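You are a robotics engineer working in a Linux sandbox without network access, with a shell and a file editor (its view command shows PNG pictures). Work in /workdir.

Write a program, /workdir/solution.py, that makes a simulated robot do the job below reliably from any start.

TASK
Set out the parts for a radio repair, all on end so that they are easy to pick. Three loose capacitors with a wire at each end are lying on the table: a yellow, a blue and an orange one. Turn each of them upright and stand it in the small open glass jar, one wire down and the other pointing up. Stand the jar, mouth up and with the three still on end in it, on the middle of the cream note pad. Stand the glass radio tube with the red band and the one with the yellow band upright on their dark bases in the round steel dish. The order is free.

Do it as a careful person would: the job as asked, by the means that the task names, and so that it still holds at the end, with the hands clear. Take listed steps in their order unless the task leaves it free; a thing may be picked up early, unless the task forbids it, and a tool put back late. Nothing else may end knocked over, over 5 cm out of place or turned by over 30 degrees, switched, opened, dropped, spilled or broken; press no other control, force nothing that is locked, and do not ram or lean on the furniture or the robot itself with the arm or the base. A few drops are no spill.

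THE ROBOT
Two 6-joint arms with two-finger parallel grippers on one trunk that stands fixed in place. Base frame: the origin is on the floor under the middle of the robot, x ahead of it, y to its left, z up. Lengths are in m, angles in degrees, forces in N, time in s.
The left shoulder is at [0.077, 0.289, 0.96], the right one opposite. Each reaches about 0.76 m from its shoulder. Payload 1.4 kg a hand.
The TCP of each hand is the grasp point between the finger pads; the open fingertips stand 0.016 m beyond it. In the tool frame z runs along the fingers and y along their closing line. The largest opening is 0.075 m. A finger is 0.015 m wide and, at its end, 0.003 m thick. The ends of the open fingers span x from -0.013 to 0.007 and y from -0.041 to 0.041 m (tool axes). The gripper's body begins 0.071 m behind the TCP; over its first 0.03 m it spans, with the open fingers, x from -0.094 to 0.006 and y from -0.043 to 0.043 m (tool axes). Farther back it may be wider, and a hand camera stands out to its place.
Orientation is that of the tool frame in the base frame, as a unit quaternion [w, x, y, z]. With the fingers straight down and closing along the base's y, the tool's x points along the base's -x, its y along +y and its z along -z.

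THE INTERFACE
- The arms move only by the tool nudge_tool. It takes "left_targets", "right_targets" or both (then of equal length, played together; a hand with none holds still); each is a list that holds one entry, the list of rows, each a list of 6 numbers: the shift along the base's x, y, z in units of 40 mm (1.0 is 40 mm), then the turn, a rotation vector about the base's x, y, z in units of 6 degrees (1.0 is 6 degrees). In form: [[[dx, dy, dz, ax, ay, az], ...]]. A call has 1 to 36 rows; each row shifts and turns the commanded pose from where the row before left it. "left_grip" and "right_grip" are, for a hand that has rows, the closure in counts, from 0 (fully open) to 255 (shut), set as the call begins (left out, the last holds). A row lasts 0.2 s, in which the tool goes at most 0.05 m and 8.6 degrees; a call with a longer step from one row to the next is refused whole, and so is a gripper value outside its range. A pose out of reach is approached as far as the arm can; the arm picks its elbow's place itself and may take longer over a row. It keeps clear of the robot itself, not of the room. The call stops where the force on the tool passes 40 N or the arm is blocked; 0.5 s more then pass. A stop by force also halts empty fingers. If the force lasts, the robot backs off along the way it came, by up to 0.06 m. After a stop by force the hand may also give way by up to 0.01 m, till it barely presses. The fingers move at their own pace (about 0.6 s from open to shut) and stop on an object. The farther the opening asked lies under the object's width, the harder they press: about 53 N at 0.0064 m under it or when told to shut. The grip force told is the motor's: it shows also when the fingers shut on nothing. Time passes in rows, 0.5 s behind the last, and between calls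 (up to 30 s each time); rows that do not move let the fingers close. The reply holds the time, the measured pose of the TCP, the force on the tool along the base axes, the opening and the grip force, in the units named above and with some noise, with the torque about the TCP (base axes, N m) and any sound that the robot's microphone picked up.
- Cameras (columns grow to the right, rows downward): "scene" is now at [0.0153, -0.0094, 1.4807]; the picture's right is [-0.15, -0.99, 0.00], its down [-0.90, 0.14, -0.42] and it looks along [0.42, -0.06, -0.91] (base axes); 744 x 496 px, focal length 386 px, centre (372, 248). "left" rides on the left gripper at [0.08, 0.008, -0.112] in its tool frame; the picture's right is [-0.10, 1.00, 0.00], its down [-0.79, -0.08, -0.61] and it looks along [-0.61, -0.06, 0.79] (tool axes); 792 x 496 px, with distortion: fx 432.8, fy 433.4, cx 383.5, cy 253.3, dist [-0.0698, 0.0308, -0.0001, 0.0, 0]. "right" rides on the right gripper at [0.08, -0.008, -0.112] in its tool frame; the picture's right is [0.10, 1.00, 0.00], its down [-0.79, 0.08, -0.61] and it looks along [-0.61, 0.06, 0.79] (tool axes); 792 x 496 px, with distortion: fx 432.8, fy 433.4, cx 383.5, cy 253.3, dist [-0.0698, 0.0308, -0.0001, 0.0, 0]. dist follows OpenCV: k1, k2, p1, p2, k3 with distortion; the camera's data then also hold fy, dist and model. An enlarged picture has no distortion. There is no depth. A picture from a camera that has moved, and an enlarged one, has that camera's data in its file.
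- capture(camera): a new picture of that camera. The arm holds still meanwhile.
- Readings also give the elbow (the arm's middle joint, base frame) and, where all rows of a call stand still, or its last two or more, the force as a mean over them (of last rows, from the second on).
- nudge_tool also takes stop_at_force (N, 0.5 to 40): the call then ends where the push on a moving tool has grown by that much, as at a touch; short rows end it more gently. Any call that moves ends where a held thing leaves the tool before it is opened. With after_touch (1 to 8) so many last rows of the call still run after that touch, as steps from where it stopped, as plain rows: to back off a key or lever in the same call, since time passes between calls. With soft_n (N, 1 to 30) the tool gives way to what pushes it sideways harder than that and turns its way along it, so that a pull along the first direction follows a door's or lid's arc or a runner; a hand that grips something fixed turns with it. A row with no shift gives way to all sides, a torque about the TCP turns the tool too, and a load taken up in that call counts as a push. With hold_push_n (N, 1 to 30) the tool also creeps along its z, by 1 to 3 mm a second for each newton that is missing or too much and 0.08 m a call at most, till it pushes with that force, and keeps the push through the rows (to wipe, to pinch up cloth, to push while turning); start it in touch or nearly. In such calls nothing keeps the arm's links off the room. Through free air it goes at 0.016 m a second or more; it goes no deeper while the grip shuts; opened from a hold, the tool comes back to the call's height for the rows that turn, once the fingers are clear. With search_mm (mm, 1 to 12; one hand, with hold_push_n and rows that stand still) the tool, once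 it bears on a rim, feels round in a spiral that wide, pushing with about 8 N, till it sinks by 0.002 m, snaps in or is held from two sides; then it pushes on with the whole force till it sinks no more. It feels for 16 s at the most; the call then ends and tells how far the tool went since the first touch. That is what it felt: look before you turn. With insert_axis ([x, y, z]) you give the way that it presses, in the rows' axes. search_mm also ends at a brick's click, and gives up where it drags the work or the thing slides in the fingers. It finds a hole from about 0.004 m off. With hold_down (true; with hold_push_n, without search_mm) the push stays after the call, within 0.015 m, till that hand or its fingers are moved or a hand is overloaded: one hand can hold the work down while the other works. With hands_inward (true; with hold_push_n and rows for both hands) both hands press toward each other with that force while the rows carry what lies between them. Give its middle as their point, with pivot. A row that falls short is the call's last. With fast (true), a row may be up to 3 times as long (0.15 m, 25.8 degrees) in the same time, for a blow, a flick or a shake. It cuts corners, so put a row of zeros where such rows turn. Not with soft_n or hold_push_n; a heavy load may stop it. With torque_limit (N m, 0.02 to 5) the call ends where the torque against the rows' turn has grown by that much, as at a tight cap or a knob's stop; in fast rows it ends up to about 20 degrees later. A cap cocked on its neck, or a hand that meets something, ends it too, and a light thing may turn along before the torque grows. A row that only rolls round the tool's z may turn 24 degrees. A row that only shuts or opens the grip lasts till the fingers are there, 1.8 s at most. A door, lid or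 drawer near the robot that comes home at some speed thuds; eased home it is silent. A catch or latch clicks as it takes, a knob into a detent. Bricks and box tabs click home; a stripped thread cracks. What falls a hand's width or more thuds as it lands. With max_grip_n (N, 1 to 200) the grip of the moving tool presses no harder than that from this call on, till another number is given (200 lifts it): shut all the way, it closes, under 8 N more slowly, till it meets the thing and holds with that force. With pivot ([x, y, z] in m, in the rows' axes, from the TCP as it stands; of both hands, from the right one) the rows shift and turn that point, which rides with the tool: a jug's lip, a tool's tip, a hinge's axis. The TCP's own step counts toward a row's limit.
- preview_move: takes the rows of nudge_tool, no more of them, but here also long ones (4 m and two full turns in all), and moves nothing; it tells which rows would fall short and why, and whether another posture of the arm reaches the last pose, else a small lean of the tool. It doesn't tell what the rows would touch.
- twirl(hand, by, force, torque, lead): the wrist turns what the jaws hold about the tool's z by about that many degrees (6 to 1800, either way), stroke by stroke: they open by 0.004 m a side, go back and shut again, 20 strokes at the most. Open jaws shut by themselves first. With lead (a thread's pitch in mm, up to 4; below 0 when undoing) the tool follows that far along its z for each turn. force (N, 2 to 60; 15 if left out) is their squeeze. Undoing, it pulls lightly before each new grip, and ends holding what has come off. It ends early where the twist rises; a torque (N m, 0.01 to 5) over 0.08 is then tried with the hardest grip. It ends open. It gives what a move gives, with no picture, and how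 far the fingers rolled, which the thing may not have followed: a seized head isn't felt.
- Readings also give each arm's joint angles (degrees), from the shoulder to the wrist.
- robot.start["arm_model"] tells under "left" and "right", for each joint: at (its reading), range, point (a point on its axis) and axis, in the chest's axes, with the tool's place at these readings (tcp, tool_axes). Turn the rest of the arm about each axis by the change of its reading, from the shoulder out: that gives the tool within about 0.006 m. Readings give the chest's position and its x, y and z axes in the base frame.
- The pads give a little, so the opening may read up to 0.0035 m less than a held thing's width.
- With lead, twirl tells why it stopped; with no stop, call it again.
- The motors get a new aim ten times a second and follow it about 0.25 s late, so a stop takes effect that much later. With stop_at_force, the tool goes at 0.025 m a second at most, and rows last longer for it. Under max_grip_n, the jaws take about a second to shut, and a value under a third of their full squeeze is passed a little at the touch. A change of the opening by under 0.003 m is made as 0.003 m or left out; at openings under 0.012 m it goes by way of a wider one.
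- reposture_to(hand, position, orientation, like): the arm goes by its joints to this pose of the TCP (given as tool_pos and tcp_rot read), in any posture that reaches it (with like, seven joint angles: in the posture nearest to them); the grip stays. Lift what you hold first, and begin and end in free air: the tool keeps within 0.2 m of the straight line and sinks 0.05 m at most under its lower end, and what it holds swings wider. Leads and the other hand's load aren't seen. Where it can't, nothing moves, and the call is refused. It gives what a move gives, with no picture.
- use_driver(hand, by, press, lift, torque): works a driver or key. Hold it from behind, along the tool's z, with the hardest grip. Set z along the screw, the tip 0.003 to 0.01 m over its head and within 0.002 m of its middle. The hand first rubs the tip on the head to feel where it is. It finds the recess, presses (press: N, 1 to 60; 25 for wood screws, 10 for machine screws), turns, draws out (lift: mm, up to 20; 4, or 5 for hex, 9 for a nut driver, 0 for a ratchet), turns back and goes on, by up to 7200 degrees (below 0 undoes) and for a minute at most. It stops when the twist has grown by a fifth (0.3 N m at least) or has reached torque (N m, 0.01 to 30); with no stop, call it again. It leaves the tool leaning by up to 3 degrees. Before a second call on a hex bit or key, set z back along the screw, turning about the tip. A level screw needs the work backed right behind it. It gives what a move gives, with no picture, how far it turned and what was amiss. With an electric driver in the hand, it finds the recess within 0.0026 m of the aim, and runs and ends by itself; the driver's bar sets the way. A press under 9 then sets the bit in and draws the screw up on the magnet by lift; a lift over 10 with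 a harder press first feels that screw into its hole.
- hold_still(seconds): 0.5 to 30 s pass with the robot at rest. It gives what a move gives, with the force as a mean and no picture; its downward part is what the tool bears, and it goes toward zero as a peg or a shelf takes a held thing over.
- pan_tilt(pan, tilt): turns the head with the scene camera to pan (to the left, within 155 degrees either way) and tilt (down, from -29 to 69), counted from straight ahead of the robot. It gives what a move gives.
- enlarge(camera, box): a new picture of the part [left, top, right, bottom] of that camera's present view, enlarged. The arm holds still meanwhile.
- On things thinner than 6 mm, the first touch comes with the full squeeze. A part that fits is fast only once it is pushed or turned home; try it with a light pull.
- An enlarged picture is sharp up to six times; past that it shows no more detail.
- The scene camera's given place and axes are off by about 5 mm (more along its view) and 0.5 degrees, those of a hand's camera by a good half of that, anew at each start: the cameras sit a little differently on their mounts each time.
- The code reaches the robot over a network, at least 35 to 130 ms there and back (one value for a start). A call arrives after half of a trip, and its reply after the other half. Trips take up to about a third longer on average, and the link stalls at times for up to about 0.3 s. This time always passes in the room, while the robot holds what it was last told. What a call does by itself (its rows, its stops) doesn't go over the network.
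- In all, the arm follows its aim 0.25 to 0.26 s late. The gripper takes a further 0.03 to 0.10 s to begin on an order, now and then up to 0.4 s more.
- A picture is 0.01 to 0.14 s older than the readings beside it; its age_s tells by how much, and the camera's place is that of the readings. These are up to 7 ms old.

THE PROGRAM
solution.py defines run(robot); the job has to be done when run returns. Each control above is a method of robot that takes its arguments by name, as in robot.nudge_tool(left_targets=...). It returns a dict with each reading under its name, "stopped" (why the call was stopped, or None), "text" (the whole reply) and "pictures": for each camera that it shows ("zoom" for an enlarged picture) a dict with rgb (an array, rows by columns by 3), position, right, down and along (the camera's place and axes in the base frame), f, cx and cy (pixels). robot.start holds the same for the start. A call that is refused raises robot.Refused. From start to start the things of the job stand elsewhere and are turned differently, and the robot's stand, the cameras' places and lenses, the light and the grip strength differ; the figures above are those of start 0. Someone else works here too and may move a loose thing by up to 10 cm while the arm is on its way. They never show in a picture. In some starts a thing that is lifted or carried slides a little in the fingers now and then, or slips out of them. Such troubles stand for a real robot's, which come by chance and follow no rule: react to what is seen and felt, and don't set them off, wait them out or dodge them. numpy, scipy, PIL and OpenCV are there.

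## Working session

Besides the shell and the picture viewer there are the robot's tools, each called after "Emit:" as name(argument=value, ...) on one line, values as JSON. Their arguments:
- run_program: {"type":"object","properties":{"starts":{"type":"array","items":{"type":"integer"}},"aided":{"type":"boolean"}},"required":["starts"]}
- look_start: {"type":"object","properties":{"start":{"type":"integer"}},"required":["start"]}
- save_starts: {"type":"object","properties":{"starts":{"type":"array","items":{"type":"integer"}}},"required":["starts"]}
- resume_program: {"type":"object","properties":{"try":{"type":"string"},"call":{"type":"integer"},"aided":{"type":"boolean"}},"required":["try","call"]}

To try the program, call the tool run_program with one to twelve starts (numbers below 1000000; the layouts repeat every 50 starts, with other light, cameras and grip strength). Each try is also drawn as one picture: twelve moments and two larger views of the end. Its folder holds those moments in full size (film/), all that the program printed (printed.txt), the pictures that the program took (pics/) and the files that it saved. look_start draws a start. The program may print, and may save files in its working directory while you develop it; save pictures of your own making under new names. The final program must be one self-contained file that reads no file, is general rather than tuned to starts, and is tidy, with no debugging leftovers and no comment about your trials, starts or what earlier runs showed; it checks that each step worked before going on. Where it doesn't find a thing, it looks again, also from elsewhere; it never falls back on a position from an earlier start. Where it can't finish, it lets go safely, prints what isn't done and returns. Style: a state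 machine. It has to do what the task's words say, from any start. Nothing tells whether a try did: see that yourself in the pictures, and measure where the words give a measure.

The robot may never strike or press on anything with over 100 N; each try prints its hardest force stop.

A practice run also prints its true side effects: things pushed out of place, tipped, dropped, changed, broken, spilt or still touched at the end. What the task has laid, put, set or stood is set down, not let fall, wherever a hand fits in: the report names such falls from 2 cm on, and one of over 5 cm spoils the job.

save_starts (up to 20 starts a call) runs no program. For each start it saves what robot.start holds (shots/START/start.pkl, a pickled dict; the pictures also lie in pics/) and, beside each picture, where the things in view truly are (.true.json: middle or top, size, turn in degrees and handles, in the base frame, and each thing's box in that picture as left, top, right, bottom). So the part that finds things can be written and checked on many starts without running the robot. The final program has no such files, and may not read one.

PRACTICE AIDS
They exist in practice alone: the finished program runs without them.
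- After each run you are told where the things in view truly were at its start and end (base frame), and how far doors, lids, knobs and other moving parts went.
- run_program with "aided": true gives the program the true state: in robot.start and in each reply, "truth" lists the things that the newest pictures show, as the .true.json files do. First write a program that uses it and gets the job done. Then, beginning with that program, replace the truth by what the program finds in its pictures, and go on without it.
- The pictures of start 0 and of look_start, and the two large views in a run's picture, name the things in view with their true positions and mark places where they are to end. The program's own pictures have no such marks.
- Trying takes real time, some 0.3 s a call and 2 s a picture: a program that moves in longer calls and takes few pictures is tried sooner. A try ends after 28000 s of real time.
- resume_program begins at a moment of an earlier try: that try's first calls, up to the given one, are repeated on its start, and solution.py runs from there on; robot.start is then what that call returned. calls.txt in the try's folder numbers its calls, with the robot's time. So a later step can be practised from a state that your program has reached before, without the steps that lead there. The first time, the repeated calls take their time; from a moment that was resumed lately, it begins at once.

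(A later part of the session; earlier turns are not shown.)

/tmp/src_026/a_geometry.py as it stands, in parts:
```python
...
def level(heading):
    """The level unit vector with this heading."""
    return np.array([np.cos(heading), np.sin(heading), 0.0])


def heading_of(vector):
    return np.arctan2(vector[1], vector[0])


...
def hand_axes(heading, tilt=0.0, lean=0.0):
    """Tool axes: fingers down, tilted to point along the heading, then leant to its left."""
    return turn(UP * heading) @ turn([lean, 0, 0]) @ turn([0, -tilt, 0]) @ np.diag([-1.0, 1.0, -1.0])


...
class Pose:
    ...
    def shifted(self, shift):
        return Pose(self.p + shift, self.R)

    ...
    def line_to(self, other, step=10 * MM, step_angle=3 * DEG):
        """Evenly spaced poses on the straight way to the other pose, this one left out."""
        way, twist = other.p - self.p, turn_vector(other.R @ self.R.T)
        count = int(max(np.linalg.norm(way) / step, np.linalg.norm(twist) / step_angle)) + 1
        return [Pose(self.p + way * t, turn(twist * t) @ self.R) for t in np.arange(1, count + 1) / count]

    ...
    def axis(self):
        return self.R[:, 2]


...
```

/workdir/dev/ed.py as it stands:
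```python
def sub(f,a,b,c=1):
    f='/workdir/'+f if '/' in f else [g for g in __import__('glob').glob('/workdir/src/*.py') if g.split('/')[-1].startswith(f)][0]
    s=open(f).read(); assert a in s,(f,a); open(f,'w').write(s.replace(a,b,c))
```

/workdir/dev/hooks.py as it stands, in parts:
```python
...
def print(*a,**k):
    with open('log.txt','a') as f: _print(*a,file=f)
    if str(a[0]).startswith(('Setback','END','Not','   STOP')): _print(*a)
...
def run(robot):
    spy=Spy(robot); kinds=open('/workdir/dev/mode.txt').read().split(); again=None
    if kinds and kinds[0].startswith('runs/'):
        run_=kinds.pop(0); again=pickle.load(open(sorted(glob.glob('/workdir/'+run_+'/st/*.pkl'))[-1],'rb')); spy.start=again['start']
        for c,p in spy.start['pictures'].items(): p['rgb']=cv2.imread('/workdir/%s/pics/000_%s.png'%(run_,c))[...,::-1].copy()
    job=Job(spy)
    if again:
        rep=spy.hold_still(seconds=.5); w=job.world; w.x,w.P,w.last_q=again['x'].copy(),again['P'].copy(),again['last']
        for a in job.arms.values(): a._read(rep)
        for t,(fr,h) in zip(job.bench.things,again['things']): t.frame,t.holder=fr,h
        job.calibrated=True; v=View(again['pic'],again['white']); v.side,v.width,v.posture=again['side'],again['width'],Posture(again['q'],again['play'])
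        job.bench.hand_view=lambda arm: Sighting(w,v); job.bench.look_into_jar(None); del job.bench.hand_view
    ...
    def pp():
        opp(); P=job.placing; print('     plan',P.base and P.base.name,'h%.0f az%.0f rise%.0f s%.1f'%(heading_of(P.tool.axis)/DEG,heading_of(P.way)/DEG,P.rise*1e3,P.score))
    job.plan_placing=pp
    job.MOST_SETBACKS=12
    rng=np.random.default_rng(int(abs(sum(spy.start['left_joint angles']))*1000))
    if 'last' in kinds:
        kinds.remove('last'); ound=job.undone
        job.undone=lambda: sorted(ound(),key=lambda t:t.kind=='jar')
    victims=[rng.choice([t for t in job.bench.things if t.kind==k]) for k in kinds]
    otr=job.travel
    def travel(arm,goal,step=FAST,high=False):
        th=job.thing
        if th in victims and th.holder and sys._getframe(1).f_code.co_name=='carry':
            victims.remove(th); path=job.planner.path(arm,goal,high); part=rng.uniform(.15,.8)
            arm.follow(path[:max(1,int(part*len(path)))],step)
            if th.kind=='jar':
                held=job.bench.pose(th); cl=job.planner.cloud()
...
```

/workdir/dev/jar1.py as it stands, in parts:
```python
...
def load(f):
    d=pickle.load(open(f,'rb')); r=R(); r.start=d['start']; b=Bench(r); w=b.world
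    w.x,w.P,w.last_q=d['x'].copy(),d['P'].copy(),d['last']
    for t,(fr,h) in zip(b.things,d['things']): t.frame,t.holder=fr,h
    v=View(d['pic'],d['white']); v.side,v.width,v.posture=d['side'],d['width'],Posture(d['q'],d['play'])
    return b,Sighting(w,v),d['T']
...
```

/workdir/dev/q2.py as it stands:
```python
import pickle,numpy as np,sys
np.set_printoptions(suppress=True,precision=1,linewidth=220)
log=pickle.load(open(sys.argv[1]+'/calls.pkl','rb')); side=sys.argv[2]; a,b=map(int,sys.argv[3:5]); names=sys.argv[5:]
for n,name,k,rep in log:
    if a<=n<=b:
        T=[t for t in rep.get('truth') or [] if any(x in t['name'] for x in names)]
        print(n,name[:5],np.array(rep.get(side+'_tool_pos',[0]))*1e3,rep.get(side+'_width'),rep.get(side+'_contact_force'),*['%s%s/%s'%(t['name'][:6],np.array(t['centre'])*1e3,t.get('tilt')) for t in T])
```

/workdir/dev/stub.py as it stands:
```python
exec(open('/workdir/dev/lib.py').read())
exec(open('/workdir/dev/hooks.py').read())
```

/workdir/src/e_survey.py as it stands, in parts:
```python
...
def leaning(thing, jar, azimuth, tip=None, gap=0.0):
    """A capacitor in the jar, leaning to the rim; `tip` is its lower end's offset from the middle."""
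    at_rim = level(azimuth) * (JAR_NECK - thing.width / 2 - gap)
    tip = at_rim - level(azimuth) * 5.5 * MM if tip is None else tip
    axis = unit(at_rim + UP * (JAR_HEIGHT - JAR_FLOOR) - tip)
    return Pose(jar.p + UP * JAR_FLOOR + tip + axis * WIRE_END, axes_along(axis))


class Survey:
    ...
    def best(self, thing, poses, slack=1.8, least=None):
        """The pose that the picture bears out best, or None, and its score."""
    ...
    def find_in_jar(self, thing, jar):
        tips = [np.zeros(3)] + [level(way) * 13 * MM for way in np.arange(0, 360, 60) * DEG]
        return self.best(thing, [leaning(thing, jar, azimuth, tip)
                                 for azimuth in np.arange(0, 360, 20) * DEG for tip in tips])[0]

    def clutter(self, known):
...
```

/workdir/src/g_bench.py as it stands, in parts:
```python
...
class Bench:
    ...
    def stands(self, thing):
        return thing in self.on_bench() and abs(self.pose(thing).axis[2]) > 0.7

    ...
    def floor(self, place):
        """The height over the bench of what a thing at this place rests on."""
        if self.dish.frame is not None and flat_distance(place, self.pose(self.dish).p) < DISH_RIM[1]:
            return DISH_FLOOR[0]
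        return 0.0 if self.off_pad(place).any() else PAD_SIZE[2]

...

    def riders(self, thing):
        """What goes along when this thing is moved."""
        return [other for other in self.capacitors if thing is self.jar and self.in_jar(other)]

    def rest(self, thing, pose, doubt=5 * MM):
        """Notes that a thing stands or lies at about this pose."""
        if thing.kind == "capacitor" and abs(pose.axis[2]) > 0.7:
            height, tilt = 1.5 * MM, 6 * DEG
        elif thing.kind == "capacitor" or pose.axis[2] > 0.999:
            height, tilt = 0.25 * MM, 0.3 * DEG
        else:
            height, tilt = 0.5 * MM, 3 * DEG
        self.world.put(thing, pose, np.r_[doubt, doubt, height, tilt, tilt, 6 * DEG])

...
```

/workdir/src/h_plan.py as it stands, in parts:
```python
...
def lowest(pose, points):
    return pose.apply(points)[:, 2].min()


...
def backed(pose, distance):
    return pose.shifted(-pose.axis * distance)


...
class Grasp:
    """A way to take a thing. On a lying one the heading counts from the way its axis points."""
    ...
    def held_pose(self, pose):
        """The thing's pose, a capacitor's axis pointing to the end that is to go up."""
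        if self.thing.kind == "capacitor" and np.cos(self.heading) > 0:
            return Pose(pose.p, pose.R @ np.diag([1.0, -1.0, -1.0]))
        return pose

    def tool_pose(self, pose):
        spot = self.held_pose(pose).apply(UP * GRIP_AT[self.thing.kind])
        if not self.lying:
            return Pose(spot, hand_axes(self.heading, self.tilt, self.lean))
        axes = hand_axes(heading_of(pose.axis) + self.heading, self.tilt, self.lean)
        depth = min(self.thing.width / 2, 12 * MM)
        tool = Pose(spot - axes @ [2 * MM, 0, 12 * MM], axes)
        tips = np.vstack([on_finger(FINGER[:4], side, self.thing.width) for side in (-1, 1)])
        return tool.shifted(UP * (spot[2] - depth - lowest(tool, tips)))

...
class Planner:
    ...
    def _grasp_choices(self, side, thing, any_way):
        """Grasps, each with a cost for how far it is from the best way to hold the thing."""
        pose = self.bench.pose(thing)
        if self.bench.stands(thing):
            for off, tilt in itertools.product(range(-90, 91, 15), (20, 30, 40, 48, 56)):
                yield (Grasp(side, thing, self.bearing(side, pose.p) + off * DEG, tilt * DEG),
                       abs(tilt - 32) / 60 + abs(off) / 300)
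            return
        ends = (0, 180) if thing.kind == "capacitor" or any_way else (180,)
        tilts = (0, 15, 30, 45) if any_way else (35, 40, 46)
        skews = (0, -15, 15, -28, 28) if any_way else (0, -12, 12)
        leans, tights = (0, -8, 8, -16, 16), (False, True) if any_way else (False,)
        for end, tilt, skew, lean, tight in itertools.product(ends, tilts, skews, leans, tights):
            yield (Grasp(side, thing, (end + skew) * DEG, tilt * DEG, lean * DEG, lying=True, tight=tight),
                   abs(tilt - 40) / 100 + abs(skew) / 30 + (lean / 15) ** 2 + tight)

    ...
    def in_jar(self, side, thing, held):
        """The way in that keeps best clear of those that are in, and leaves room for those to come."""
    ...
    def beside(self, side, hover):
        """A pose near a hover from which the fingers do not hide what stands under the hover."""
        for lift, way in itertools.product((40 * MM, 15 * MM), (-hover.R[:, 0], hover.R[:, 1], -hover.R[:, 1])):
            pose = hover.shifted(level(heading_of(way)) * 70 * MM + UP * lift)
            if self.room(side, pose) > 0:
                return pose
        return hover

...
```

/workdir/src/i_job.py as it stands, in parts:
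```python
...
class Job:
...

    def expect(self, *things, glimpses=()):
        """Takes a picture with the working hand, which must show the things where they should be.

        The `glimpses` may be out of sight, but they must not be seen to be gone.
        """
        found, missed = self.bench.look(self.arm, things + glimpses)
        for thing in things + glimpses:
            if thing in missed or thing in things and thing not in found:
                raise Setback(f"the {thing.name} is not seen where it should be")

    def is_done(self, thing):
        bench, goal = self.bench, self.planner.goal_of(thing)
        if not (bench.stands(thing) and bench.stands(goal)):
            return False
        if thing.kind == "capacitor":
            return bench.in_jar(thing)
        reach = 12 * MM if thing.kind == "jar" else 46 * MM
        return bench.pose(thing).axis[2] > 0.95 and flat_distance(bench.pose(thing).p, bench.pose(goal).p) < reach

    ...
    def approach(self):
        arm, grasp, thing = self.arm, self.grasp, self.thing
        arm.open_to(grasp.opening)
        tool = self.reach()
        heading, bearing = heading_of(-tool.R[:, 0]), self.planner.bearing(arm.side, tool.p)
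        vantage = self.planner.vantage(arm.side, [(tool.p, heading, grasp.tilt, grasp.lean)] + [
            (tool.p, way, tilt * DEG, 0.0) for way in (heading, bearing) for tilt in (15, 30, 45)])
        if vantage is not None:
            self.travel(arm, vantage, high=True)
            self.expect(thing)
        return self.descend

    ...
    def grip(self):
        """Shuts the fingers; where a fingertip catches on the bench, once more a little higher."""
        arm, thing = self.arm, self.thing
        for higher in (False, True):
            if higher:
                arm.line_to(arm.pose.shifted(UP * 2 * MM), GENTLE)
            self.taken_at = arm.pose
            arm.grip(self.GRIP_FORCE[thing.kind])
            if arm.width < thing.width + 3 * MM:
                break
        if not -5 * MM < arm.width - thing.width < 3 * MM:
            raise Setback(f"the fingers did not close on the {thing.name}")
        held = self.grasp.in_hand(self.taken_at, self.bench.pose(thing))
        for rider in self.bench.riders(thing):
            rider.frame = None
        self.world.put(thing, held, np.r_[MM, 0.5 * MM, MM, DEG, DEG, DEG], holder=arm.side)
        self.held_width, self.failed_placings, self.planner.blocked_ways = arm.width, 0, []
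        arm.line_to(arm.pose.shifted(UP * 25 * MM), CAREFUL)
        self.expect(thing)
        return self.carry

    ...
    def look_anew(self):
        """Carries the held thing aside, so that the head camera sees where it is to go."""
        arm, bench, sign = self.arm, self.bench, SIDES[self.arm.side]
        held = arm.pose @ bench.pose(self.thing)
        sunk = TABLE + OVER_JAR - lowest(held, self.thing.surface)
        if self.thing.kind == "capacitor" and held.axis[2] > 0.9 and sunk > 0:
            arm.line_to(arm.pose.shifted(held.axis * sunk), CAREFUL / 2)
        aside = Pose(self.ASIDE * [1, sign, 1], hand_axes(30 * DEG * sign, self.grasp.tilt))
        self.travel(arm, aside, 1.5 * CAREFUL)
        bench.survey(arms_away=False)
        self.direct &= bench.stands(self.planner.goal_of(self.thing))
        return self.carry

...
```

View /workdir/v.png

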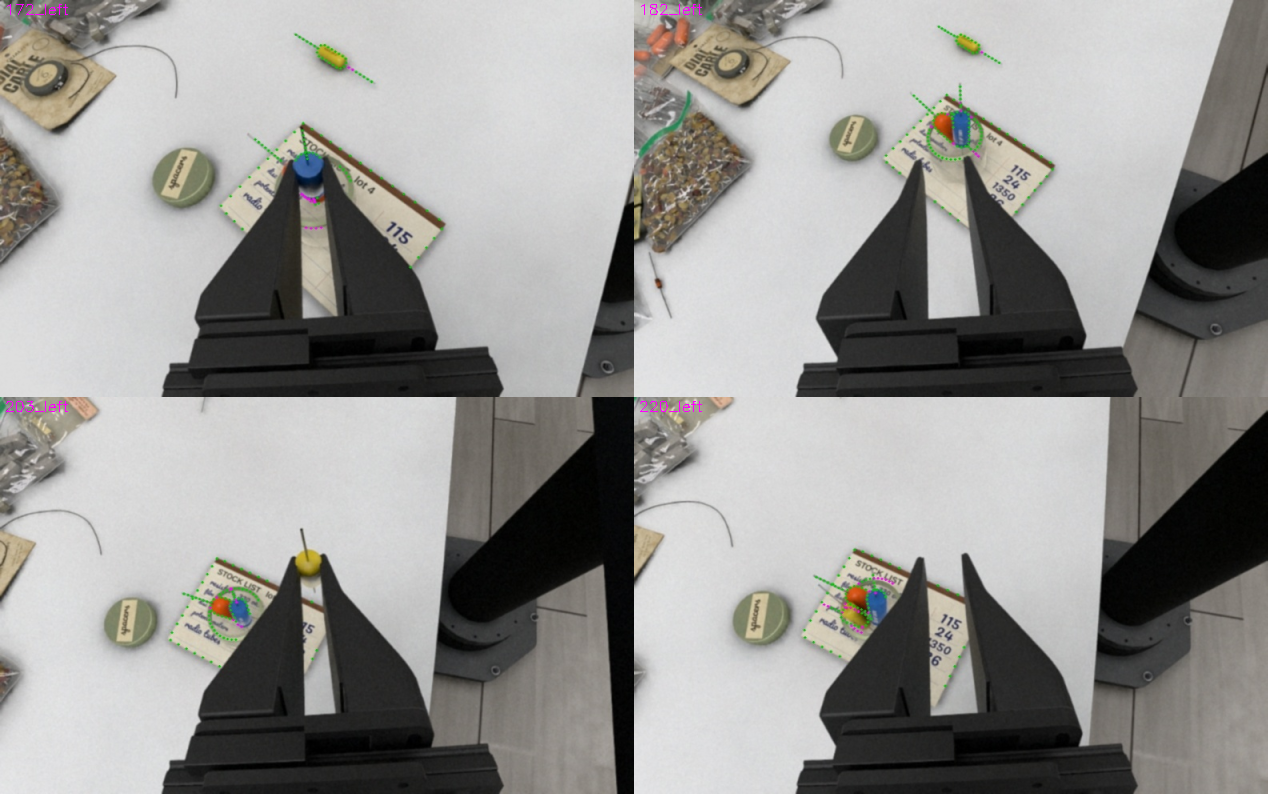

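```bash
cd /workdir && cat > dev/hts.py <<'EOF'
import re,sys,numpy as np
rows=[]
for run in sys.argv[1:]:
    try: L=open(run+'/log.txt').read().split('\n')
    except Exception: continue
    for l in L:
        if ' heights ' in l:
            for n,a,b in re.findall(r'(c[BOY]) (-?[\d.]+)/(-?[\d.]+)',l.split('heights')[1]): rows.append((run[5:],l.split()[0],n,float(a),float(b)))
e=np.array([r[3]-r[4] for r in rows]); print(len(rows),'err pct',np.percentile(e,[0,1,5,50,95,99,100]).round(1))
seat=np.array([r[3] for r in rows if r[4]<52.5]); print('seated est pct',np.percentile(seat,[50,95,99,100]).round(1))
for r in rows:
    if r[3]>53 or r[4]>52.5: print(r)
EOF
python3 dev/hts.py runs/02[2-9]* runs/031*; grep -h "END jar" runs/02[2-9]*/log.txt runs/031*/log.txt | wc -l
```

```text
250 err pct [-4.9 -3.2 -1.1  1.1  5.1 50.4 91.1]
seated est pct [51.  52.7 54.2 54.5]
('022_start24', '4', 'cB', 54.2, 46.0)
('022_start24', '4', 'cY', 51.1, 56.0)
('022_start24', '15', 'cY', 56.7, 56.0)
('022_start24', '26', 'cB', 53.5, 46.0)
('022_start24', '26', 'cY', 52.3, 56.0)
('023_start24', '4', 'cY', 57.4, 56.0)
('023_start24', '15', 'cY', 54.3, 57.0)
('023_start24', '26', 'cY', 56.0, 57.0)
('023_start24', '37', 'cY', 55.5, 57.0)
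('024_start24', '4', 'cY', 57.4, 56.0)
('024_start24', '17', 'cY', 55.9, 55.0)
('024_start24', '30', 'cY', 55.4, 54.0)
('025_start24', '4', 'cY', 57.4, 56.0)
('025_start24', '17', 'cB', 54.5, 46.0)
('025_start24', '17', 'cY', 55.4, 55.0)
('025_start24', '30', 'cY', 54.2, 50.0)
('026_start51', '213', 'cY', 54.1, 46.0)
('031_start115', '185', 'cB', 57.9, 59.0)
('031_start115', '223', 'cB', 57.5, 57.0)
42
```

```bash
cd /workdir && cat > /tmp/e1.py <<'EOF'
exec(open('/workdir/dev/ed.py').read())
sub('g','''    def riders(self, thing):''','''    def hangs(self, thing):
        """Whether a capacitor in the jar is caught with its lower wire clear of the floor."""
        return self.pose(thing).p[2] - self.pose(self.jar).p[2] > JAR_FLOOR + WIRE_END + 5 * MM

    def riders(self, thing):''')
sub('i','''            return bench.in_jar(thing)
''','''            return bench.in_jar(thing) and not bench.hangs(thing)
''')
sub('h','''        if self.thing.kind == "capacitor" and np.cos(self.heading) > 0:''','''        if self.thing.kind == "capacitor" and self.lying and np.cos(self.heading) > 0:''')
sub('h','''            return Pose(spot, hand_axes(self.heading, self.tilt, self.lean))
''','''            tool = Pose(spot, hand_axes(self.heading, self.tilt, self.lean))
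            return backed(tool, 11 * MM) if self.thing.kind == "capacitor" else tool
''')
sub('h','''        if self.bench.stands(thing):
            for off, tilt''','''        if self.bench.in_jar(thing):
            for heading, tilt in itertools.product(np.arange(0, 360, 15) * DEG, (-30, -15, 0, 15)):
                lean = np.arctan2(pose.axis @ level(heading - 90 * DEG), pose.axis[2])
                yield Grasp(side, thing, heading, tilt * DEG, lean, tight=True), abs(tilt) / 150
            return
        if self.bench.stands(thing):
            for off, tilt''')
sub('h','''        for lift, way in itertools.product((40 * MM, 15 * MM), (-hover.R[:, 0], hover.R[:, 1], -hover.R[:, 1])):
            pose = hover.shifted(level(heading_of(way)) * 70 * MM + UP * lift)
''','''        back = -hover.axis * [1, 1, 0]
        for lift, way in itertools.product((40 * MM, 15 * MM), (back, np.cross(back, UP), np.cross(UP, back))):
            pose = hover.shifted(way * 88 * MM + UP * lift)
''')
sub('i','''    def expect(self''','''    def draw_out(self):
        """Lifts an upright capacitor along its own axis until its lower wire is over the jar."""
        arm, thing = self.arm, self.thing
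        held = arm.pose @ self.bench.pose(thing)
        sunk = TABLE + OVER_JAR - lowest(held, thing.surface)
        if thing.kind == "capacitor" and held.axis[2] > 0.85 and sunk > 0:
            arm.line_to(arm.pose.shifted(held.axis * sunk), CAREFUL / 2)

    def expect(self''')
sub('i','''        held = arm.pose @ bench.pose(self.thing)
        sunk = TABLE + OVER_JAR - lowest(held, self.thing.surface)
        if self.thing.kind == "capacitor" and held.axis[2] > 0.9 and sunk > 0:
            arm.line_to(arm.pose.shifted(held.axis * sunk), CAREFUL / 2)
''','''        self.draw_out()
''')
sub('i','''        arm.line_to(arm.pose.shifted(UP * 25 * MM), CAREFUL)
        self.expect(thing)
        return self.carry''','''        self.draw_out()
        arm.line_to(arm.pose.shifted(UP * 25 * MM), CAREFUL)
        self.expect(thing)
        return self.carry''')
sub('i','''            self.expect(thing)
        return self.descend''','''            self.expect(thing)
        return self.survey if self.is_done(thing) else self.descend''')
sub('e','''        tips = [np.zeros(3)] + [level(way) * 13 * MM for way in np.arange(0, 360, 60) * DEG]
        return self.best(thing, [leaning(thing, jar, azimuth, tip)
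                                 for azimuth in np.arange(0, 360, 20) * DEG for tip in tips])[0]
''','''        """A capacitor that stands on the jar's floor or, failing that, is caught higher up."""
        tips = [np.zeros(3)] + [level(way) * 13 * MM for way in np.arange(0, 360, 60) * DEG]
        poses = [leaning(thing, jar, azimuth, tip) for azimuth in np.arange(0, 360, 20) * DEG for tip in tips]
        found = (self.best(thing, [pose.shifted(pose.axis * raised) for pose in poses])[0]
                 for raised in (0.0, 9 * MM, 18 * MM))
        return next(filter(None, found), None)
''')
EOF
python3 /tmp/e1.py && python3 - <<'EOF'
p='/workdir/dev/hooks.py'; s=open(p).read()
s=s.replace("""run_=kinds.pop(0); again=pickle.load(open(sorted(glob.glob('/workdir/'+run_+'/st/*.pkl'))[-1],'rb'))""","""run_,_,at=kinds.pop(0).partition(':'); again=pickle.load(open(sorted(glob.glob('/workdir/'+run_+'/st/%s*.pkl'%at))[-1],'rb'))""")
s=s.replace("""    victims=[""","""    if 'regrip' in kinds:
        kinds.remove('regrip'); ohg=job.bench.hangs; done=set(); ogr=job.grip
        job.bench.hangs=lambda t: ohg(t) or t not in done and job.tries[t]<4
        def grip_():
            if not job.grasp.lying: done.add(job.thing)
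            return ogr()
        job.grip=grip_
    victims=[""")
open(p,'w').write(s)
EOF
grep -n "def leaning" -B1 -A7 src/e_survey.py | head -3; ls runs/031_start115/st runs/028_start54/st runs/021_start24/st; grep -n "survey\|release\|END" runs/028_start54/log.txt | tail -12 | cut -c1-150;  grep -n "survey\|release\|END" runs/021_start24/log.txt | tail -5 | cut -c1-150
```

```text
56-
57:def leaning(thing, jar, azimuth, tip=None, gap=0.0):
58-    """A capacitor in the jar, leaning to the rim; `tip` is its lower end's offset from the middle."""
runs/028_start54/st:
144.pkl
160.pkl
181.pkl
200.pkl
247.pkl
263.pkl

runs/031_start115/st:
128.pkl
144.pkl
163.pkl
182.pkl
203.pkl
220.pkl
129:196 t=371 release
132:   203 survey changed ['cB'] lost [] cB(43.4 40.6 -65.0) heights cO 51.3/50.0
139:   212 survey changed [] lost []  heights cO 51.2/50.0
146:   221 survey changed [] lost []  heights cO 51.1/50.0
153:   230 survey changed ['cY'] lost [] cY(-1.7 4.2 -0.0) heights cO 51.2/50.0
177:259 t=488 release
180:   266 survey changed [] lost []  heights cO 51.0/50.0 cY 51.4/50.0
186:   273 survey changed [] lost []  heights cO 51.1/50.0 cY 51.8/50.0
192:   280 survey changed [] lost []  heights cO 51.0/50.0 cY 51.7/50.0
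198:   287 survey changed [] lost []  heights cO 51.1/50.0 cY 51.9/50.0
201:END jar-pad [ 3 -1 28] caps [ 7 -5 50]/89 [11  8 67]/89 [-11   2  50]/92 tubes [31 -5 35]/0 [-12 -21  40]/0
202:END calls 287 t 540.3 real 640 {'pan_tilt': 1, 'nudge_tool': 484, 'enlarge': 19, 'capture': 81}ls: cannot access 'runs/021_start24/st': No such file or directory
grep: runs/021_start24/log.txt: No such file or directory
```

```bash
cd /workdir && echo "runs/031_start115:182" > dev/mode.txt && sed -n 182,183p runs/031_start115/calls.txt && sed -n 200,201p runs/028_start54/calls.txt
```

```text
182 354.4 s capture
183 360.3 s nudge_tool
200 378.0 s capture
201 383.4 s nudge_tool
```

Emit:
resume_program(try="031_start115", call=182, aided=true)

```text
start 115: the program ran to its end; ended at 577 s after 112 calls; force stops 0; side effects: none; picture: runs/032_start115/film.png
truly, at the start (base frame, m): electrolytic capacitor middle [0.354, 0.119, 0.766], turned 148.0 degrees; nut jar top [0.466, 0.047, 0.764], turned -125.0 degrees; dipped film capacitor middle [0.373, -0.04, 0.767], turned 125.0 degrees; polyester capacitor middle [0.516, 0.205, 0.765], turned -17.0 degrees; small glass jar middle [0.466, 0.047, 0.786], turned -125.0 degrees; stock list pad middle [0.458, 0.331, 0.762], turned 165.0 degrees; six-volt radio tube middle [0.528, -0.047, 0.802], turned -19.0 degrees; dish top [0.37, -0.268, 0.774], turned -71.0 degrees; four-volt radio tube middle [0.521, -0.135, 0.807], turned -98.0 degrees; steel parts dish middle [0.37, -0.268, 0.781], turned -71.0 degrees; old paper capacitor middle [0.585, -0.185, 0.768], turned -80.0 degrees; jar lid middle [0.57, 0.35, 0.766], turned -90.0 degrees; large carbon resistor middle [0.585, 0.05, 0.764], turned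 -82.0 degrees; tester test key middle [0.691, -0.184, 0.8], slid to -0.0 (shut 0.0, open 0.002); tester range dial middle [0.693, -0.234, 0.808], turned to 0.0 degrees (shut 0.0, open 120.0); sponge middle [0.5, -0.49, 0.776]
truly, at the end (base frame, m): electrolytic capacitor middle [0.456, 0.336, 0.815], turned 81.0 degrees; nut jar top [0.465, 0.332, 0.768], turned -93.0 degrees; dipped film capacitor middle [0.472, 0.336, 0.81], turned 113.0 degrees; polyester capacitor middle [0.462, 0.322, 0.814], turned 87.0 degrees; small glass jar middle [0.465, 0.332, 0.79], turned -93.0 degrees; stock list pad middle [0.458, 0.331, 0.762], turned 165.0 degrees; six-volt radio tube middle [0.404, -0.266, 0.816], turned -32.0 degrees; dish top [0.37, -0.268, 0.774], turned -71.0 degrees; four-volt radio tube middle [0.366, -0.295, 0.821], turned -102.0 degrees; sponge middle [0.5, -0.49, 0.776]; steel parts dish middle [0.37, -0.268, 0.781], turned -71.0 degrees; parts scale tare button middle [0.604, -0.46, 0.779], slid to -0.0 (shut 0.0, open 0.002); unsealed disc pouch middle [0.46, -0.78, 0.764], turned -96.0 degrees; jar lid middle [0.57, 0.35, 0.766], turned -90.0 degrees
truly, parts that move: tester test key slides from 0 (shut) to 2 (open) mm: -0 at the start, -0 to -0 on the way, -0 at the end; tester range dial turns from 0 (shut) to 120 (open) degrees: 0 at the start, 0 to 0 on the way, 0 at the end; parts scale tare button slides from 0 (shut) to 2 (open) mm: -0 at the start, -0 to -0 on the way, -0 at the end; left sprung contact slides from 0 (shut) to 1 (open) mm: -0 at the start, -0 to -0 on the way, -0 at the end; right sprung contact slides from 0 (shut) to 1 (open) mm: -0 at the start, -0 to -0 on the way, -0 at the end
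Setback: the yellow capacitor met something on its way into the jar.
END jar-pad [ 7  1 28] caps [ 7  4 46]/107 [-9  4 51]/96 [ -3 -10  50]/101 tubes [34  2 35]/0 [ -4 -27  40]/0
END calls 112 t 576.6 real 266 {'hold_still': 1, 'pan_tilt': 1, 'nudge_tool': 219, 'enlarge': 5, 'capture': 26}
```

```bash
cd /workdir && cut -c1-150 runs/032_start115/log.txt | sed -n 1,85p; echo "runs/028_start54:200" > dev/mode.txt
```

```text
1 t=356 prepare
   5 survey changed [] lost []  heights cB 57.9/59.0 cO 45.6/44.0
5 t=363 approach cB left direct h0 t0 l6
   8 look l found cB,cO,cY,jar,pad cB(2.3 -2.6 -1.2 tilt 6/85)
   10 look l found cB,cO,cY,jar,pad cB(2.2 -2.6 -1.0 tilt 6/85)
   12 look l found cB,cO,cY,jar,pad cB(2.1 -2.5 -1.0 tilt 6/85)
12 t=373 take
   14 look l found cB,cY,jar,pad cB(2.0 -2.6 -0.8 tilt 6/85)
   21 look l found cO,cY,jar,pad,cB cB(2.0 -2.7 1.0 tilt 6/86)
21 t=389 carry w 13.0
     plan jar h20 az-160 rise60 s-0.0
   23 look l found cO,cY,jar,pad,cB cB(2.1 -2.7 0.5 tilt 7/95) jar(2.5 -2.7 -0.3)
   24 look l found cO,cY,jar,pad cB(2.0 -2.7 0.6 tilt 7/95) jar(2.4 -2.6 -0.3)
   24 look l found cO,cY,jar,pad cB(2.0 -2.7 0.7 tilt 7/95) jar(2.3 -2.6 -0.4)
24 t=394 insert
     plan jar h25 az-160 rise60 s-0.2
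   26 look l found cO,cY,jar,pad,cB cB(2.3 -3.0 0.2 tilt 7/94) jar(2.4 -2.5 -0.4)
     feel 28 [-0.5  1.8 -3.2]
     feel 29 [-0.1  0.5 -1.5]
     feel 30 [-1.2 -0.7 -2. ]
   31 look l found cY,jar,pad,cB cB(2.3 -2.9 0.4 tilt 7/93) jar(2.4 -2.7 -0.4)
     feel 32 [-1.8  0.3 -1.8]
   33 look l found cY,jar,pad,cB cB(2.3 -2.1 0.6 tilt 6/93) jar(1.6 -2.7 -0.4)
     feel 34 [-2.2 -0.5 -1.1]
     feel 36 [-3.1 -1.1  5.6]
36 t=413 ease_past_rim
     feel 40 [-1.8  0.4 -1.5]
41 t=421 release
   45 look l found cB,cO,cY,jar,pad cB(3.9 -3.2 -0.8 tilt 8/88) jar(2.0 -3.1 -0.4)
   45 look l found cB,cO,cY,jar,pad surprise 19 cB(3.9 -3.0 -0.8 tilt 9/88) jar(1.9 -3.0 -0.4)
   48 survey changed [] lost []  heights cB 51.6/51.0 cO 46.1/45.0
48 t=431 approach cY left direct h0 t40 l0
   51 look l found cB,cO,cY,jar cY(1.7 -4.3 -0.1) jar(1.9 -2.9 -0.5)
   53 look l found cY cY(1.7 -4.3 -0.1) jar(1.9 -2.9 -0.5)
53 t=441 take
   55 look l found cY cY(1.7 -4.3 -0.1) jar(1.9 -3.0 -0.5)
     touch 59 [-1.3  0.8  0.5]
   62 look l found cY cY(2.3 -4.3 -0.3 tilt 90/0) jar(1.9 -3.0 -0.5)
62 t=456 carry w 9.4
     plan jar h75 az-100 rise62 s0.4
   65 look l found cB,cO,jar,pad,cY cY(0.9 -1.7 0.8 tilt 6/96) jar(1.9 -2.9 -0.5)
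   66 look l found cB,cO,jar,pad cY(0.8 -1.7 0.8 tilt 6/96) jar(1.8 -2.9 -0.5)
   66 look l found cB,cO,jar,pad cY(0.8 -1.7 0.8 tilt 6/96) jar(1.8 -2.8 -0.5)
66 t=467 insert
     plan jar h75 az-100 rise62 s0.5
   68 look l found pad,cY cY(1.7 -0.2 0.5 tilt 6/97) jar(1.8 -2.9 -0.5)
     feel 70 [-0.6  0.1 -2.2]
     feel 71 [-1.5  1.5 -3.9]
     feel 72 [-2.4  0.5 -2.8]
   73 look l found pad,cY cY(1.3 -1.0 0.5 tilt 7/97) jar(1.8 -2.9 -0.5)
     feel 74 [ 1.3 -0.3  2.1]
   75 look l found pad,cY cY(1.1 -1.6 -0.0 tilt 7/98) jar(1.8 -3.0 -0.5)
     feel 77 [2.9 0.8 8.6]
77 t=483 ease_past_rim
     feel 80 [2.3 0.9 9.2]
Setback: the yellow capacitor met something on its way into the jar.
80 t=489 recover
81 t=491 look_anew
   86 survey changed [] lost []  heights cB 52.6/51.0 cO 46.3/46.0
86 t=507 carry w 9.4
     plan jar h-61 az100 rise66 s-0.1
   89 look l found cB,cO,jar,pad,cY cY(3.2 -3.3 0.4 tilt 5/96) jar(1.9 -3.6 -0.5)
   90 look l found cB,cO,jar,pad cY(3.3 -3.6 0.6 tilt 5/96) jar(2.3 -3.8 -0.5)
   90 look l found cB,cO,jar,pad cY(3.3 -3.5 0.8 tilt 5/96) jar(2.4 -3.8 -0.6)
90 t=518 insert
     plan jar h76 az-100 rise62 s1.0
   95 look l found pad,cY cY(1.6 -1.5 0.2 tilt 6/98) jar(2.4 -3.8 -0.6)
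     feel 97 [-0.1 -0.2 -1.1]
     feel 98 [-1.6 -0.3 -2.5]
     feel 99 [-1.   0.3 -3.5]
   100 look l found pad,cY cY(1.6 -2.0 -0.0 tilt 6/98) jar(2.4 -3.8 -0.6)
     feel 101 [ 0.   1.1 -2.9]
   102 look l found pad,cY cY(1.9 -1.2 -0.3 tilt 6/98) jar(2.3 -3.8 -0.6)
     feel 103 [-1.5  0.9 -4. ]
     feel 104 [-1.   0.5 -2.1]
105 t=561 release
   109 look l found cB,cO,cY,jar,pad cY(1.6 -3.1 -0.0 tilt 5/101) jar(2.1 -3.1 -0.6)
   109 look l found cB,cO,cY,jar,pad cY(1.5 -3.1 -0.0 tilt 5/101) jar(2.0 -3.0 -0.6)
   112 survey changed [] lost []  heights cB 52.6/51.0 cO 45.6/46.0 cY 52.3/50.0
112 t=577 finish
END jar-pad [ 7  1 28] caps [ 7  4 46]/107 [-9  4 51]/96 [ -3 -10  50]/101 tubes [34  2 35]/0 [ -4 -27  40]/0
END calls 112 t 576.6 real 266 {'hold_still': 1, 'pan_tilt': 1, 'nudge_tool': 219, 'enlarge': 5, 'capture': 26}
```

Emit:
resume_program(try="028_start54", call=200, aided=true)

```text
start 54: the program ran to its end; ended at 521 s after 73 calls; force stops 0; side effects: none; picture: runs/033_start54/film.png
truly, at the start (base frame, m): electrolytic capacitor middle [0.383, 0.038, 0.766], turned -160.0 degrees; nut jar top [0.574, 0.095, 0.764], turned 74.0 degrees; dipped film capacitor middle [0.353, -0.096, 0.767], turned 86.0 degrees; polyester capacitor middle [0.449, 0.156, 0.765], turned 177.0 degrees; small glass jar middle [0.574, 0.095, 0.786], turned 74.0 degrees; stock list pad middle [0.492, 0.326, 0.762], turned -107.0 degrees; six-volt radio tube middle [0.578, -0.123, 0.802], turned 7.0 degrees; dish top [0.402, -0.352, 0.774], turned -179.0 degrees; four-volt radio tube middle [0.514, -0.221, 0.807], turned -50.0 degrees; steel parts dish middle [0.402, -0.352, 0.781], turned -179.0 degrees; old paper capacitor middle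 [0.635, -0.235, 0.768], turned -80.0 degrees; large carbon resistor middle [0.635, 0.0, 0.764], turned -82.0 degrees; film resistor middle [0.685, -0.035, 0.764], turned -102.0 degrees; tester test key middle [0.741, -0.234, 0.8], slid to -0.0 (shut 0.0, open 0.002); tester range dial middle [0.743, -0.284, 0.808], turned to 0.0 degrees (shut 0.0, open 120.0); sponge middle [0.55, -0.54, 0.776]
truly, at the end (base frame, m): electrolytic capacitor middle [0.489, 0.332, 0.811], turned -143.0 degrees; nut jar top [0.495, 0.325, 0.768], turned 145.0 degrees; dipped film capacitor middle [0.497, 0.319, 0.81], turned 0.0 degrees; polyester capacitor middle [0.503, 0.333, 0.814], turned 105.0 degrees; small glass jar middle [0.495, 0.325, 0.79], turned 145.0 degrees; stock list pad middle [0.492, 0.326, 0.762], turned -107.0 degrees; six-volt radio tube middle [0.433, -0.357, 0.816], turned -28.0 degrees; dish top [0.402, -0.352, 0.774], turned -179.0 degrees; four-volt radio tube middle [0.39, -0.373, 0.821], turned -46.0 degrees; steel parts dish middle [0.402, -0.352, 0.781], turned -179.0 degrees; sponge middle [0.55, -0.54, 0.776]
truly, parts that move: tester test key slides from 0 (shut) to 2 (open) mm: -0 at the start, -0 to -0 on the way, -0 at the end; tester range dial turns from 0 (shut) to 120 (open) degrees: 0 at the start, 0 to 0 on the way, 0 at the end; left sprung contact slides from 0 (shut) to 1 (open) mm: -0 at the start, -0 to -0 on the way, -0 at the end; parts scale tare button slides from 0 (shut) to 2 (open) mm: -0 at the start, -0 to -0 on the way, -0 at the end
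Setback: the fingers did not close on the blue capacitor.
Setback: the yellow capacitor is not seen where it should be.
END jar-pad [ 3 -1 28] caps [ 2 -6 46]/85 [-6  7 47]/76 [ 8  8 50]/103 tubes [31 -5 35]/0 [-12 -21  40]/0
END calls 73 t 521.3 real 119 {'hold_still': 1, 'pan_tilt': 1, 'nudge_tool': 90, 'enlarge': 4, 'capture': 14}
```

```bash
cd /workdir && cut -c1-150 runs/033_start54/log.txt | sed -n 1,24p; python3 dev/q2.py runs/033_start54 left 12 22 electro "small glass" | cut -c1-140; python3 dev/q2.py runs/032_start115 left 13 21 electro "small glass" | cut -c1-140;  python3 dev/q2.py runs/032_start115 left 32 43 electro "small glass" | cut -c1-140
```

```text
1 t=379 prepare
   5 survey changed ['cB'] lost [] cB(2.7 11.9 -9.2 tilt 9/89) heights cB 58.1/67.0 cO 51.3/50.0
5 t=386 approach cB left direct h45 t0 l3
   8 look l found cB,cO,jar,pad cB(2.7 12.3 -9.0 tilt 2/89)
   10 look l found cB,cO,jar,pad surprise 19 cB(1.2 11.0 -8.1 tilt 11/89)
   12 look l found cB,cO,jar,pad cB(0.8 10.8 -7.8 tilt 12/89)
12 t=396 take
   14 look l found cB,cO,jar cB(0.9 10.8 -7.6 tilt 12/89)
Setback: the fingers did not close on the blue capacitor.
17 t=405 recover
17 t=405 withdraw
   22 survey changed ['cB'] lost [] cB(-1.6 7.1 0.2 tilt 31/74) heights cB 46.5/46.0 cO 50.8/47.0
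22 t=412 approach cY left direct h0 t40 l0
   25 look l found cB,cO,cY,jar,pad cY(-3.2 3.2 0.4)
   27 look l found cO,pad MISSED cB,cY cY(-87.2 3.2 0.4)
Setback: the yellow capacitor is not seen where it should be.
27 t=423 recover
27 t=423 withdraw
   31 survey changed ['cY'] lost [] cY(-1.8 4.1 -0.0) heights cB 47.4/46.0 cO 50.1/47.0
31 t=429 approach cY left direct h0 t40 l0
   34 look l found cB,cO,cY,jar,pad cY(-1.6 4.4 -0.0)
   36 look l found cY cY(-1.7 4.3 -0.0)
36 t=440 take
   38 look l found cY cY(-1.8 4.3 -0.0)
12 captu [0.] None None electr[506. 333. 831.]/89 small [495. 325. 790.]/0
13 nudge [506.7 340.  835.9] 0.0241 [4.2, 0.3, -0.2] electr[506. 333. 831.]/89 small [495. 325. 790.]/0
14 captu [0.] None None electr[506. 333. 831.]/89 small [495. 325. 790.]/0
15 nudge [506.4 339.8 836.8] 0.0241 [1.4, 0.1, -1.7] electr[506. 333. 831.]/89 small [495. 325. 790.]/0
16 nudge [508.5 339.3 844.2] 0.0241 [5.3, 1.3, -0.9] electr[506. 333. 831.]/89 small [495. 325. 790.]/0
17 nudge [508.7 339.2 844.6] 0.0004 [6.1, 1.9, -0.5] electr[488. 331. 810.]/74 small [495. 325. 790.]/0
18 nudge [508.7 339.1 844.6] 0.0185 [5.9, 0.8, -0.7] electr[488. 331. 810.]/74 small [495. 325. 790.]/0
19 nudge [511.9 338.4 889.1] 0.0185 [-6.2, -0.3, -0.9] electr[488. 331. 810.]/74 small [495. 325. 790.]/0
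20 nudge [235.3 509.7 999.4] 0.0185 [2.9, 1.8, 2.2] electr[488. 331. 810.]/74 small [495. 325. 790.]/0
21 enlar [0.] None None electr[488. 331. 810.]/74 small [495. 325. 790.]/0
22 enlar [0.] None None electr[488. 331. 810.]/74 small [495. 325. 790.]/0
13 nudge [456.3 333.2 841.5] 0.0241 [0.2, -0.2, 1.4] electr[454. 334. 823.]/85 small [463. 331. 790.]/0
14 captu [0.] None None electr[454. 334. 823.]/85 small [463. 331. 790.]/0
15 nudge [450.8 333.5 837.4] 0.0241 [4.1, -0.5, 0.1] electr[454. 334. 823.]/85 small [463. 331. 790.]/0
16 nudge [453.3 333.6 838.9] 0.0241 [-0.4, 0.4, -1.8] electr[454. 334. 823.]/85 small [463. 331. 790.]/0
17 nudge [455.2 332.8 842.4] 0.0241 [2.5, 0.1, -1.1] electr[454. 334. 823.]/85 small [463. 331. 790.]/0
18 nudge [454.8 332.3 843.9] 0.013 [-1.6, -0.6, 0.2] electr[454. 335. 823.]/87 small [463. 331. 790.]/0
19 nudge [453.5 328.5 896.5] 0.013 [1.7, 0.8, -2.5] electr[453. 332. 875.]/86 small [463. 331. 790.]/0
20 nudge [452.9 326.8 922.4] 0.013 [0.7, 0.1, -2.0] electr[452. 330. 901.]/86 small [463. 331. 790.]/0
21 captu [0.] None None electr[452. 330. 901.]/86 small [463. 331. 790.]/0
32 nudge [451.1 326.8 858.7] 0.013 [-0.4, 0.1, 2.8] electr[451. 327. 839.]/93 small [464. 331. 790.]/0
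33 captu [0.] None None electr[451. 327. 839.]/93 small [464. 331. 790.]/0
34 nudge [452.  326.5 851.5] 0.013 [-4.0, -0.7, 1.4] electr[452. 327. 832.]/94 small [464. 331. 791.]/0
35 nudge [451.9 325.5 850.9] 0.013 [1.8, -0.2, 6.2] electr[452. 326. 832.]/94 small [464. 331. 790.]/0
36 nudge [451.9 326.2 850.7] 0.013 [-1.8, 0.4, 6.3] electr[452. 326. 832.]/94 small [464. 331. 790.]/1
37 nudge [458.3 326.9 854.5] 0.013 [-3.7, -0.2, -0.6] electr[459. 328. 835.]/94 small [465. 331. 790.]/0
38 nudge [457.8 328.2 856.6] 0.013 [-3.6, -0.2, -1.1] electr[458. 329. 837.]/94 small [465. 331. 790.]/0
39 nudge [457.9 328.5 847. ] 0.013 [0.7, -0.8, 2.0] electr[458. 329. 827.]/93 small [465. 331. 790.]/0
40 nudge [456.9 328.9 843.6] 0.013 [-0.5, -0.4, 0.8] electr[457. 329. 824.]/93 small [465. 331. 790.]/0
41 nudge [456.4 328.2 842. ] 0.013 [2.2, -0.4, -0.3] electr[457. 329. 822.]/93 small [465. 331. 790.]/0
42 nudge [456.4 328.  842. ] 0.018 [3.7, -0.2, -0.5] electr[455. 330. 815.]/88 small [465. 331. 790.]/0
43 nudge [452.5 327.4 897.9] 0.018 [-0.7, 0.5, -2.5] electr[455. 330. 815.]/88 small [465. 331. 790.]/0
```

```bash
cd /workdir && cat > /tmp/e2.py <<'EOF'
exec(open('/workdir/dev/ed.py').read())
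sub('g','''    def hangs(self, thing):
        """Whether a capacitor in the jar is caught with its lower wire clear of the floor."""
        return self.pose(thing).p[2] - self.pose(self.jar).p[2] > JAR_FLOOR + WIRE_END + 5 * MM
''','''    def hangs(self, pose):
        """Whether a capacitor at this pose in the jar is caught with its lower wire clear of the floor."""
        return pose.p[2] - self.pose(self.jar).p[2] > JAR_FLOOR + WIRE_END + 5 * MM
''')
sub('g','''            height, tilt = 1.5 * MM, 6 * DEG
''','''            height, tilt = 8 * MM if self.hangs(pose) else 1.5 * MM, 6 * DEG
''')
sub('i','not bench.hangs(thing)','not bench.hangs(bench.pose(thing))')
sub('e','''        poses = [leaning(thing, jar, azimuth, tip) for azimuth in np.arange(0, 360, 20) * DEG for tip in tips]
        found = (self.best(thing, [pose.shifted(pose.axis * raised) for pose in poses])[0]
                 for raised in (0.0, 9 * MM, 18 * MM))
        return next(filter(None, found), None)
''','''        leanings = list(itertools.product(np.arange(0, 360, 20) * DEG, tips))
        caught = (leaning(thing, jar, azimuth, tip, gap).shifted(UP * raised)
                  for gap, raised in MM * np.array([(0, 9), (-3, 17)]) for azimuth, tip in leanings)
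        return (self.best(thing, [leaning(thing, jar, azimuth, tip) for azimuth, tip in leanings])[0]
                or self.best(thing, caught)[0])
''')
EOF
python3 /tmp/e2.py && python3 - <<'EOF'
p='/workdir/dev/hooks.py'; s=open(p).read()
s=s.replace("""ohg=job.bench.hangs; done=set(); ogr=job.grip
        job.bench.hangs=lambda t: ohg(t) or t not in done and job.tries[t]<4""","""ohg=job.is_done; done=set(); ogr=job.grip
        job.is_done=lambda t: ohg(t) and (t.kind!='capacitor' or t in done or job.tries[t]>3)""")
open(p,'w').write(s)
EOF
```

```text
(no output)
```

Emit:
resume_program(try="028_start54", call=200, aided=true)

```text
start 54: the program ran to its end; ended at 526 s after 85 calls; force stops 0; side effects: none; picture: runs/034_start54/film.png
truly, at the start (base frame, m): electrolytic capacitor middle [0.383, 0.038, 0.766], turned -160.0 degrees; nut jar top [0.574, 0.095, 0.764], turned 74.0 degrees; dipped film capacitor middle [0.353, -0.096, 0.767], turned 86.0 degrees; polyester capacitor middle [0.449, 0.156, 0.765], turned 177.0 degrees; small glass jar middle [0.574, 0.095, 0.786], turned 74.0 degrees; stock list pad middle [0.492, 0.326, 0.762], turned -107.0 degrees; six-volt radio tube middle [0.578, -0.123, 0.802], turned 7.0 degrees; dish top [0.402, -0.352, 0.774], turned -179.0 degrees; four-volt radio tube middle [0.514, -0.221, 0.807], turned -50.0 degrees; steel parts dish middle [0.402, -0.352, 0.781], turned -179.0 degrees; old paper capacitor middle [0.635, -0.235, 0.768], turned -80.0 degrees; large carbon resistor middle [0.635, 0.0, 0.764], turned -82.0 degrees; film resistor middle [0.685, -0.035, 0.764], turned -102.0 degrees; tester test key middle [0.741, -0.234, 0.8], slid to -0.0 (shut 0.0, open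 0.002); tester range dial middle [0.743, -0.284, 0.808], turned to 0.0 degrees (shut 0.0, open 120.0); sponge middle [0.55, -0.54, 0.776]
truly, at the end (base frame, m): electrolytic capacitor middle [0.488, 0.319, 0.81], turned -55.0 degrees; nut jar top [0.494, 0.325, 0.768], turned 144.0 degrees; dipped film capacitor middle [0.502, 0.324, 0.814], turned 9.0 degrees; polyester capacitor middle [0.489, 0.331, 0.814], turned -134.0 degrees; small glass jar middle [0.494, 0.325, 0.79], turned 144.0 degrees; stock list pad middle [0.492, 0.326, 0.762], turned -107.0 degrees; six-volt radio tube middle [0.433, -0.357, 0.816], turned -28.0 degrees; dish top [0.402, -0.352, 0.774], turned -179.0 degrees; four-volt radio tube middle [0.39, -0.373, 0.821], turned -46.0 degrees; steel parts dish middle [0.402, -0.352, 0.781], turned -179.0 degrees; sponge middle [0.55, -0.54, 0.776]
truly, parts that move: tester test key slides from 0 (shut) to 2 (open) mm: -0 at the start, -0 to -0 on the way, -0 at the end; tester range dial turns from 0 (shut) to 120 (open) degrees: 0 at the start, 0 to 0 on the way, 0 at the end
Setback: the yellow capacitor is not seen where it should be.
END jar-pad [ 2 -1 28] caps [ 8 -1 50]/94 [-6 -6 46]/66 [-5  6 50]/84 tubes [31 -5 35]/0 [-12 -21  40]/0
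END calls 85 t 525.8 real 134 {'hold_still': 1, 'pan_tilt': 1, 'nudge_tool': 94, 'enlarge': 4, 'capture': 19}
```

```bash
cd /workdir && cut -c1-150 runs/034_start54/log.txt | sed -n 1,34p
```

```text
1 t=379 prepare
   5 survey changed ['cB'] lost [] cB(-3.8 6.6 0.5 tilt 3/89) heights cB 67.8/67.0 cO 51.2/50.0
5 t=386 approach cB left direct h270 t0 l-2
   8 look l found cB,jar,pad MISSED cO cB(-3.3 6.8 0.1 tilt 4/89)
   10 look l found cB,cO,jar,pad cB(-2.8 6.8 0.0 tilt 3/89)
   12 look l found cB,cO,jar,pad cB(-2.8 6.7 -0.0 tilt 3/89)
12 t=399 take
   14 look l found cB,jar,pad MISSED cO surprise 26 cB(-3.3 6.6 0.4 tilt 2/89)
   18 look l found cO,jar,pad,cB surprise 20 cB(-4.0 6.4 -0.4 tilt 3/90)
18 t=409 carry w 12.0
     plan jar h8 az180 rise60 s1.9
   20 look l found cO,cY,jar,pad,cB cB(-3.6 4.1 0.5 tilt 6/93) jar(-4.0 6.1 -0.3)
   21 look l found cO,cY,jar,pad cB(-3.6 4.0 0.4 tilt 6/93) jar(-4.0 5.5 -0.3)
   21 look l found cO,cY,jar,pad cB(-3.6 4.0 0.3 tilt 6/93) jar(-4.1 5.5 -0.2)
21 t=415 insert
     plan jar h-0 az180 rise60 s1.8
   23 look l found cO,cY,jar,pad,cB cB(-3.8 4.6 0.2 tilt 6/95) jar(-4.2 5.4 -0.3)
     feel 25 [0.2 0.4 1.5]
     feel 26 [-0.7  1.  -0.9]
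     feel 27 [-0.1  0.2 -0.8]
   28 look l found cY,jar,pad,cB cB(-4.1 4.2 0.0 tilt 7/96) jar(-4.3 5.4 -0.2)
     feel 29 [-1.2 -0.7 -2. ]
   30 look l found cY,jar,pad,cB cB(-3.8 3.4 0.6 tilt 6/96) jar(-4.4 5.3 -0.2)
     feel 31 [ 0.1 -0.3 -4. ]
     feel 32 [-0.6 -0.6 -0.2]
33 t=436 release
   37 look l found cB,cO,cY,jar,pad cB(-2.8 3.5 -0.6 tilt 11/89) jar(-4.8 5.2 -0.2)
   37 look l found cB,cO,cY,jar,pad cB(-2.7 3.5 -0.5 tilt 12/89) jar(-4.8 5.2 -0.3)
   40 survey changed [] lost []  heights cB 51.6/51.0 cO 51.0/50.0
40 t=447 approach cY left direct h0 t40 l0
   43 look l found cB,cO,cY,jar,pad cY(-3.4 3.2 0.3) jar(-4.8 5.2 -0.3)
   45 look l found cB,cO,jar,pad MISSED cY cY(-87.5 3.2 0.3) jar(-4.9 5.3 -0.3)
Setback: the yellow capacitor is not seen where it should be.
45 t=457 recover
```

```bash
cd /workdir && echo "regrip" > dev/mode.txt
```

```text
(no output)
```

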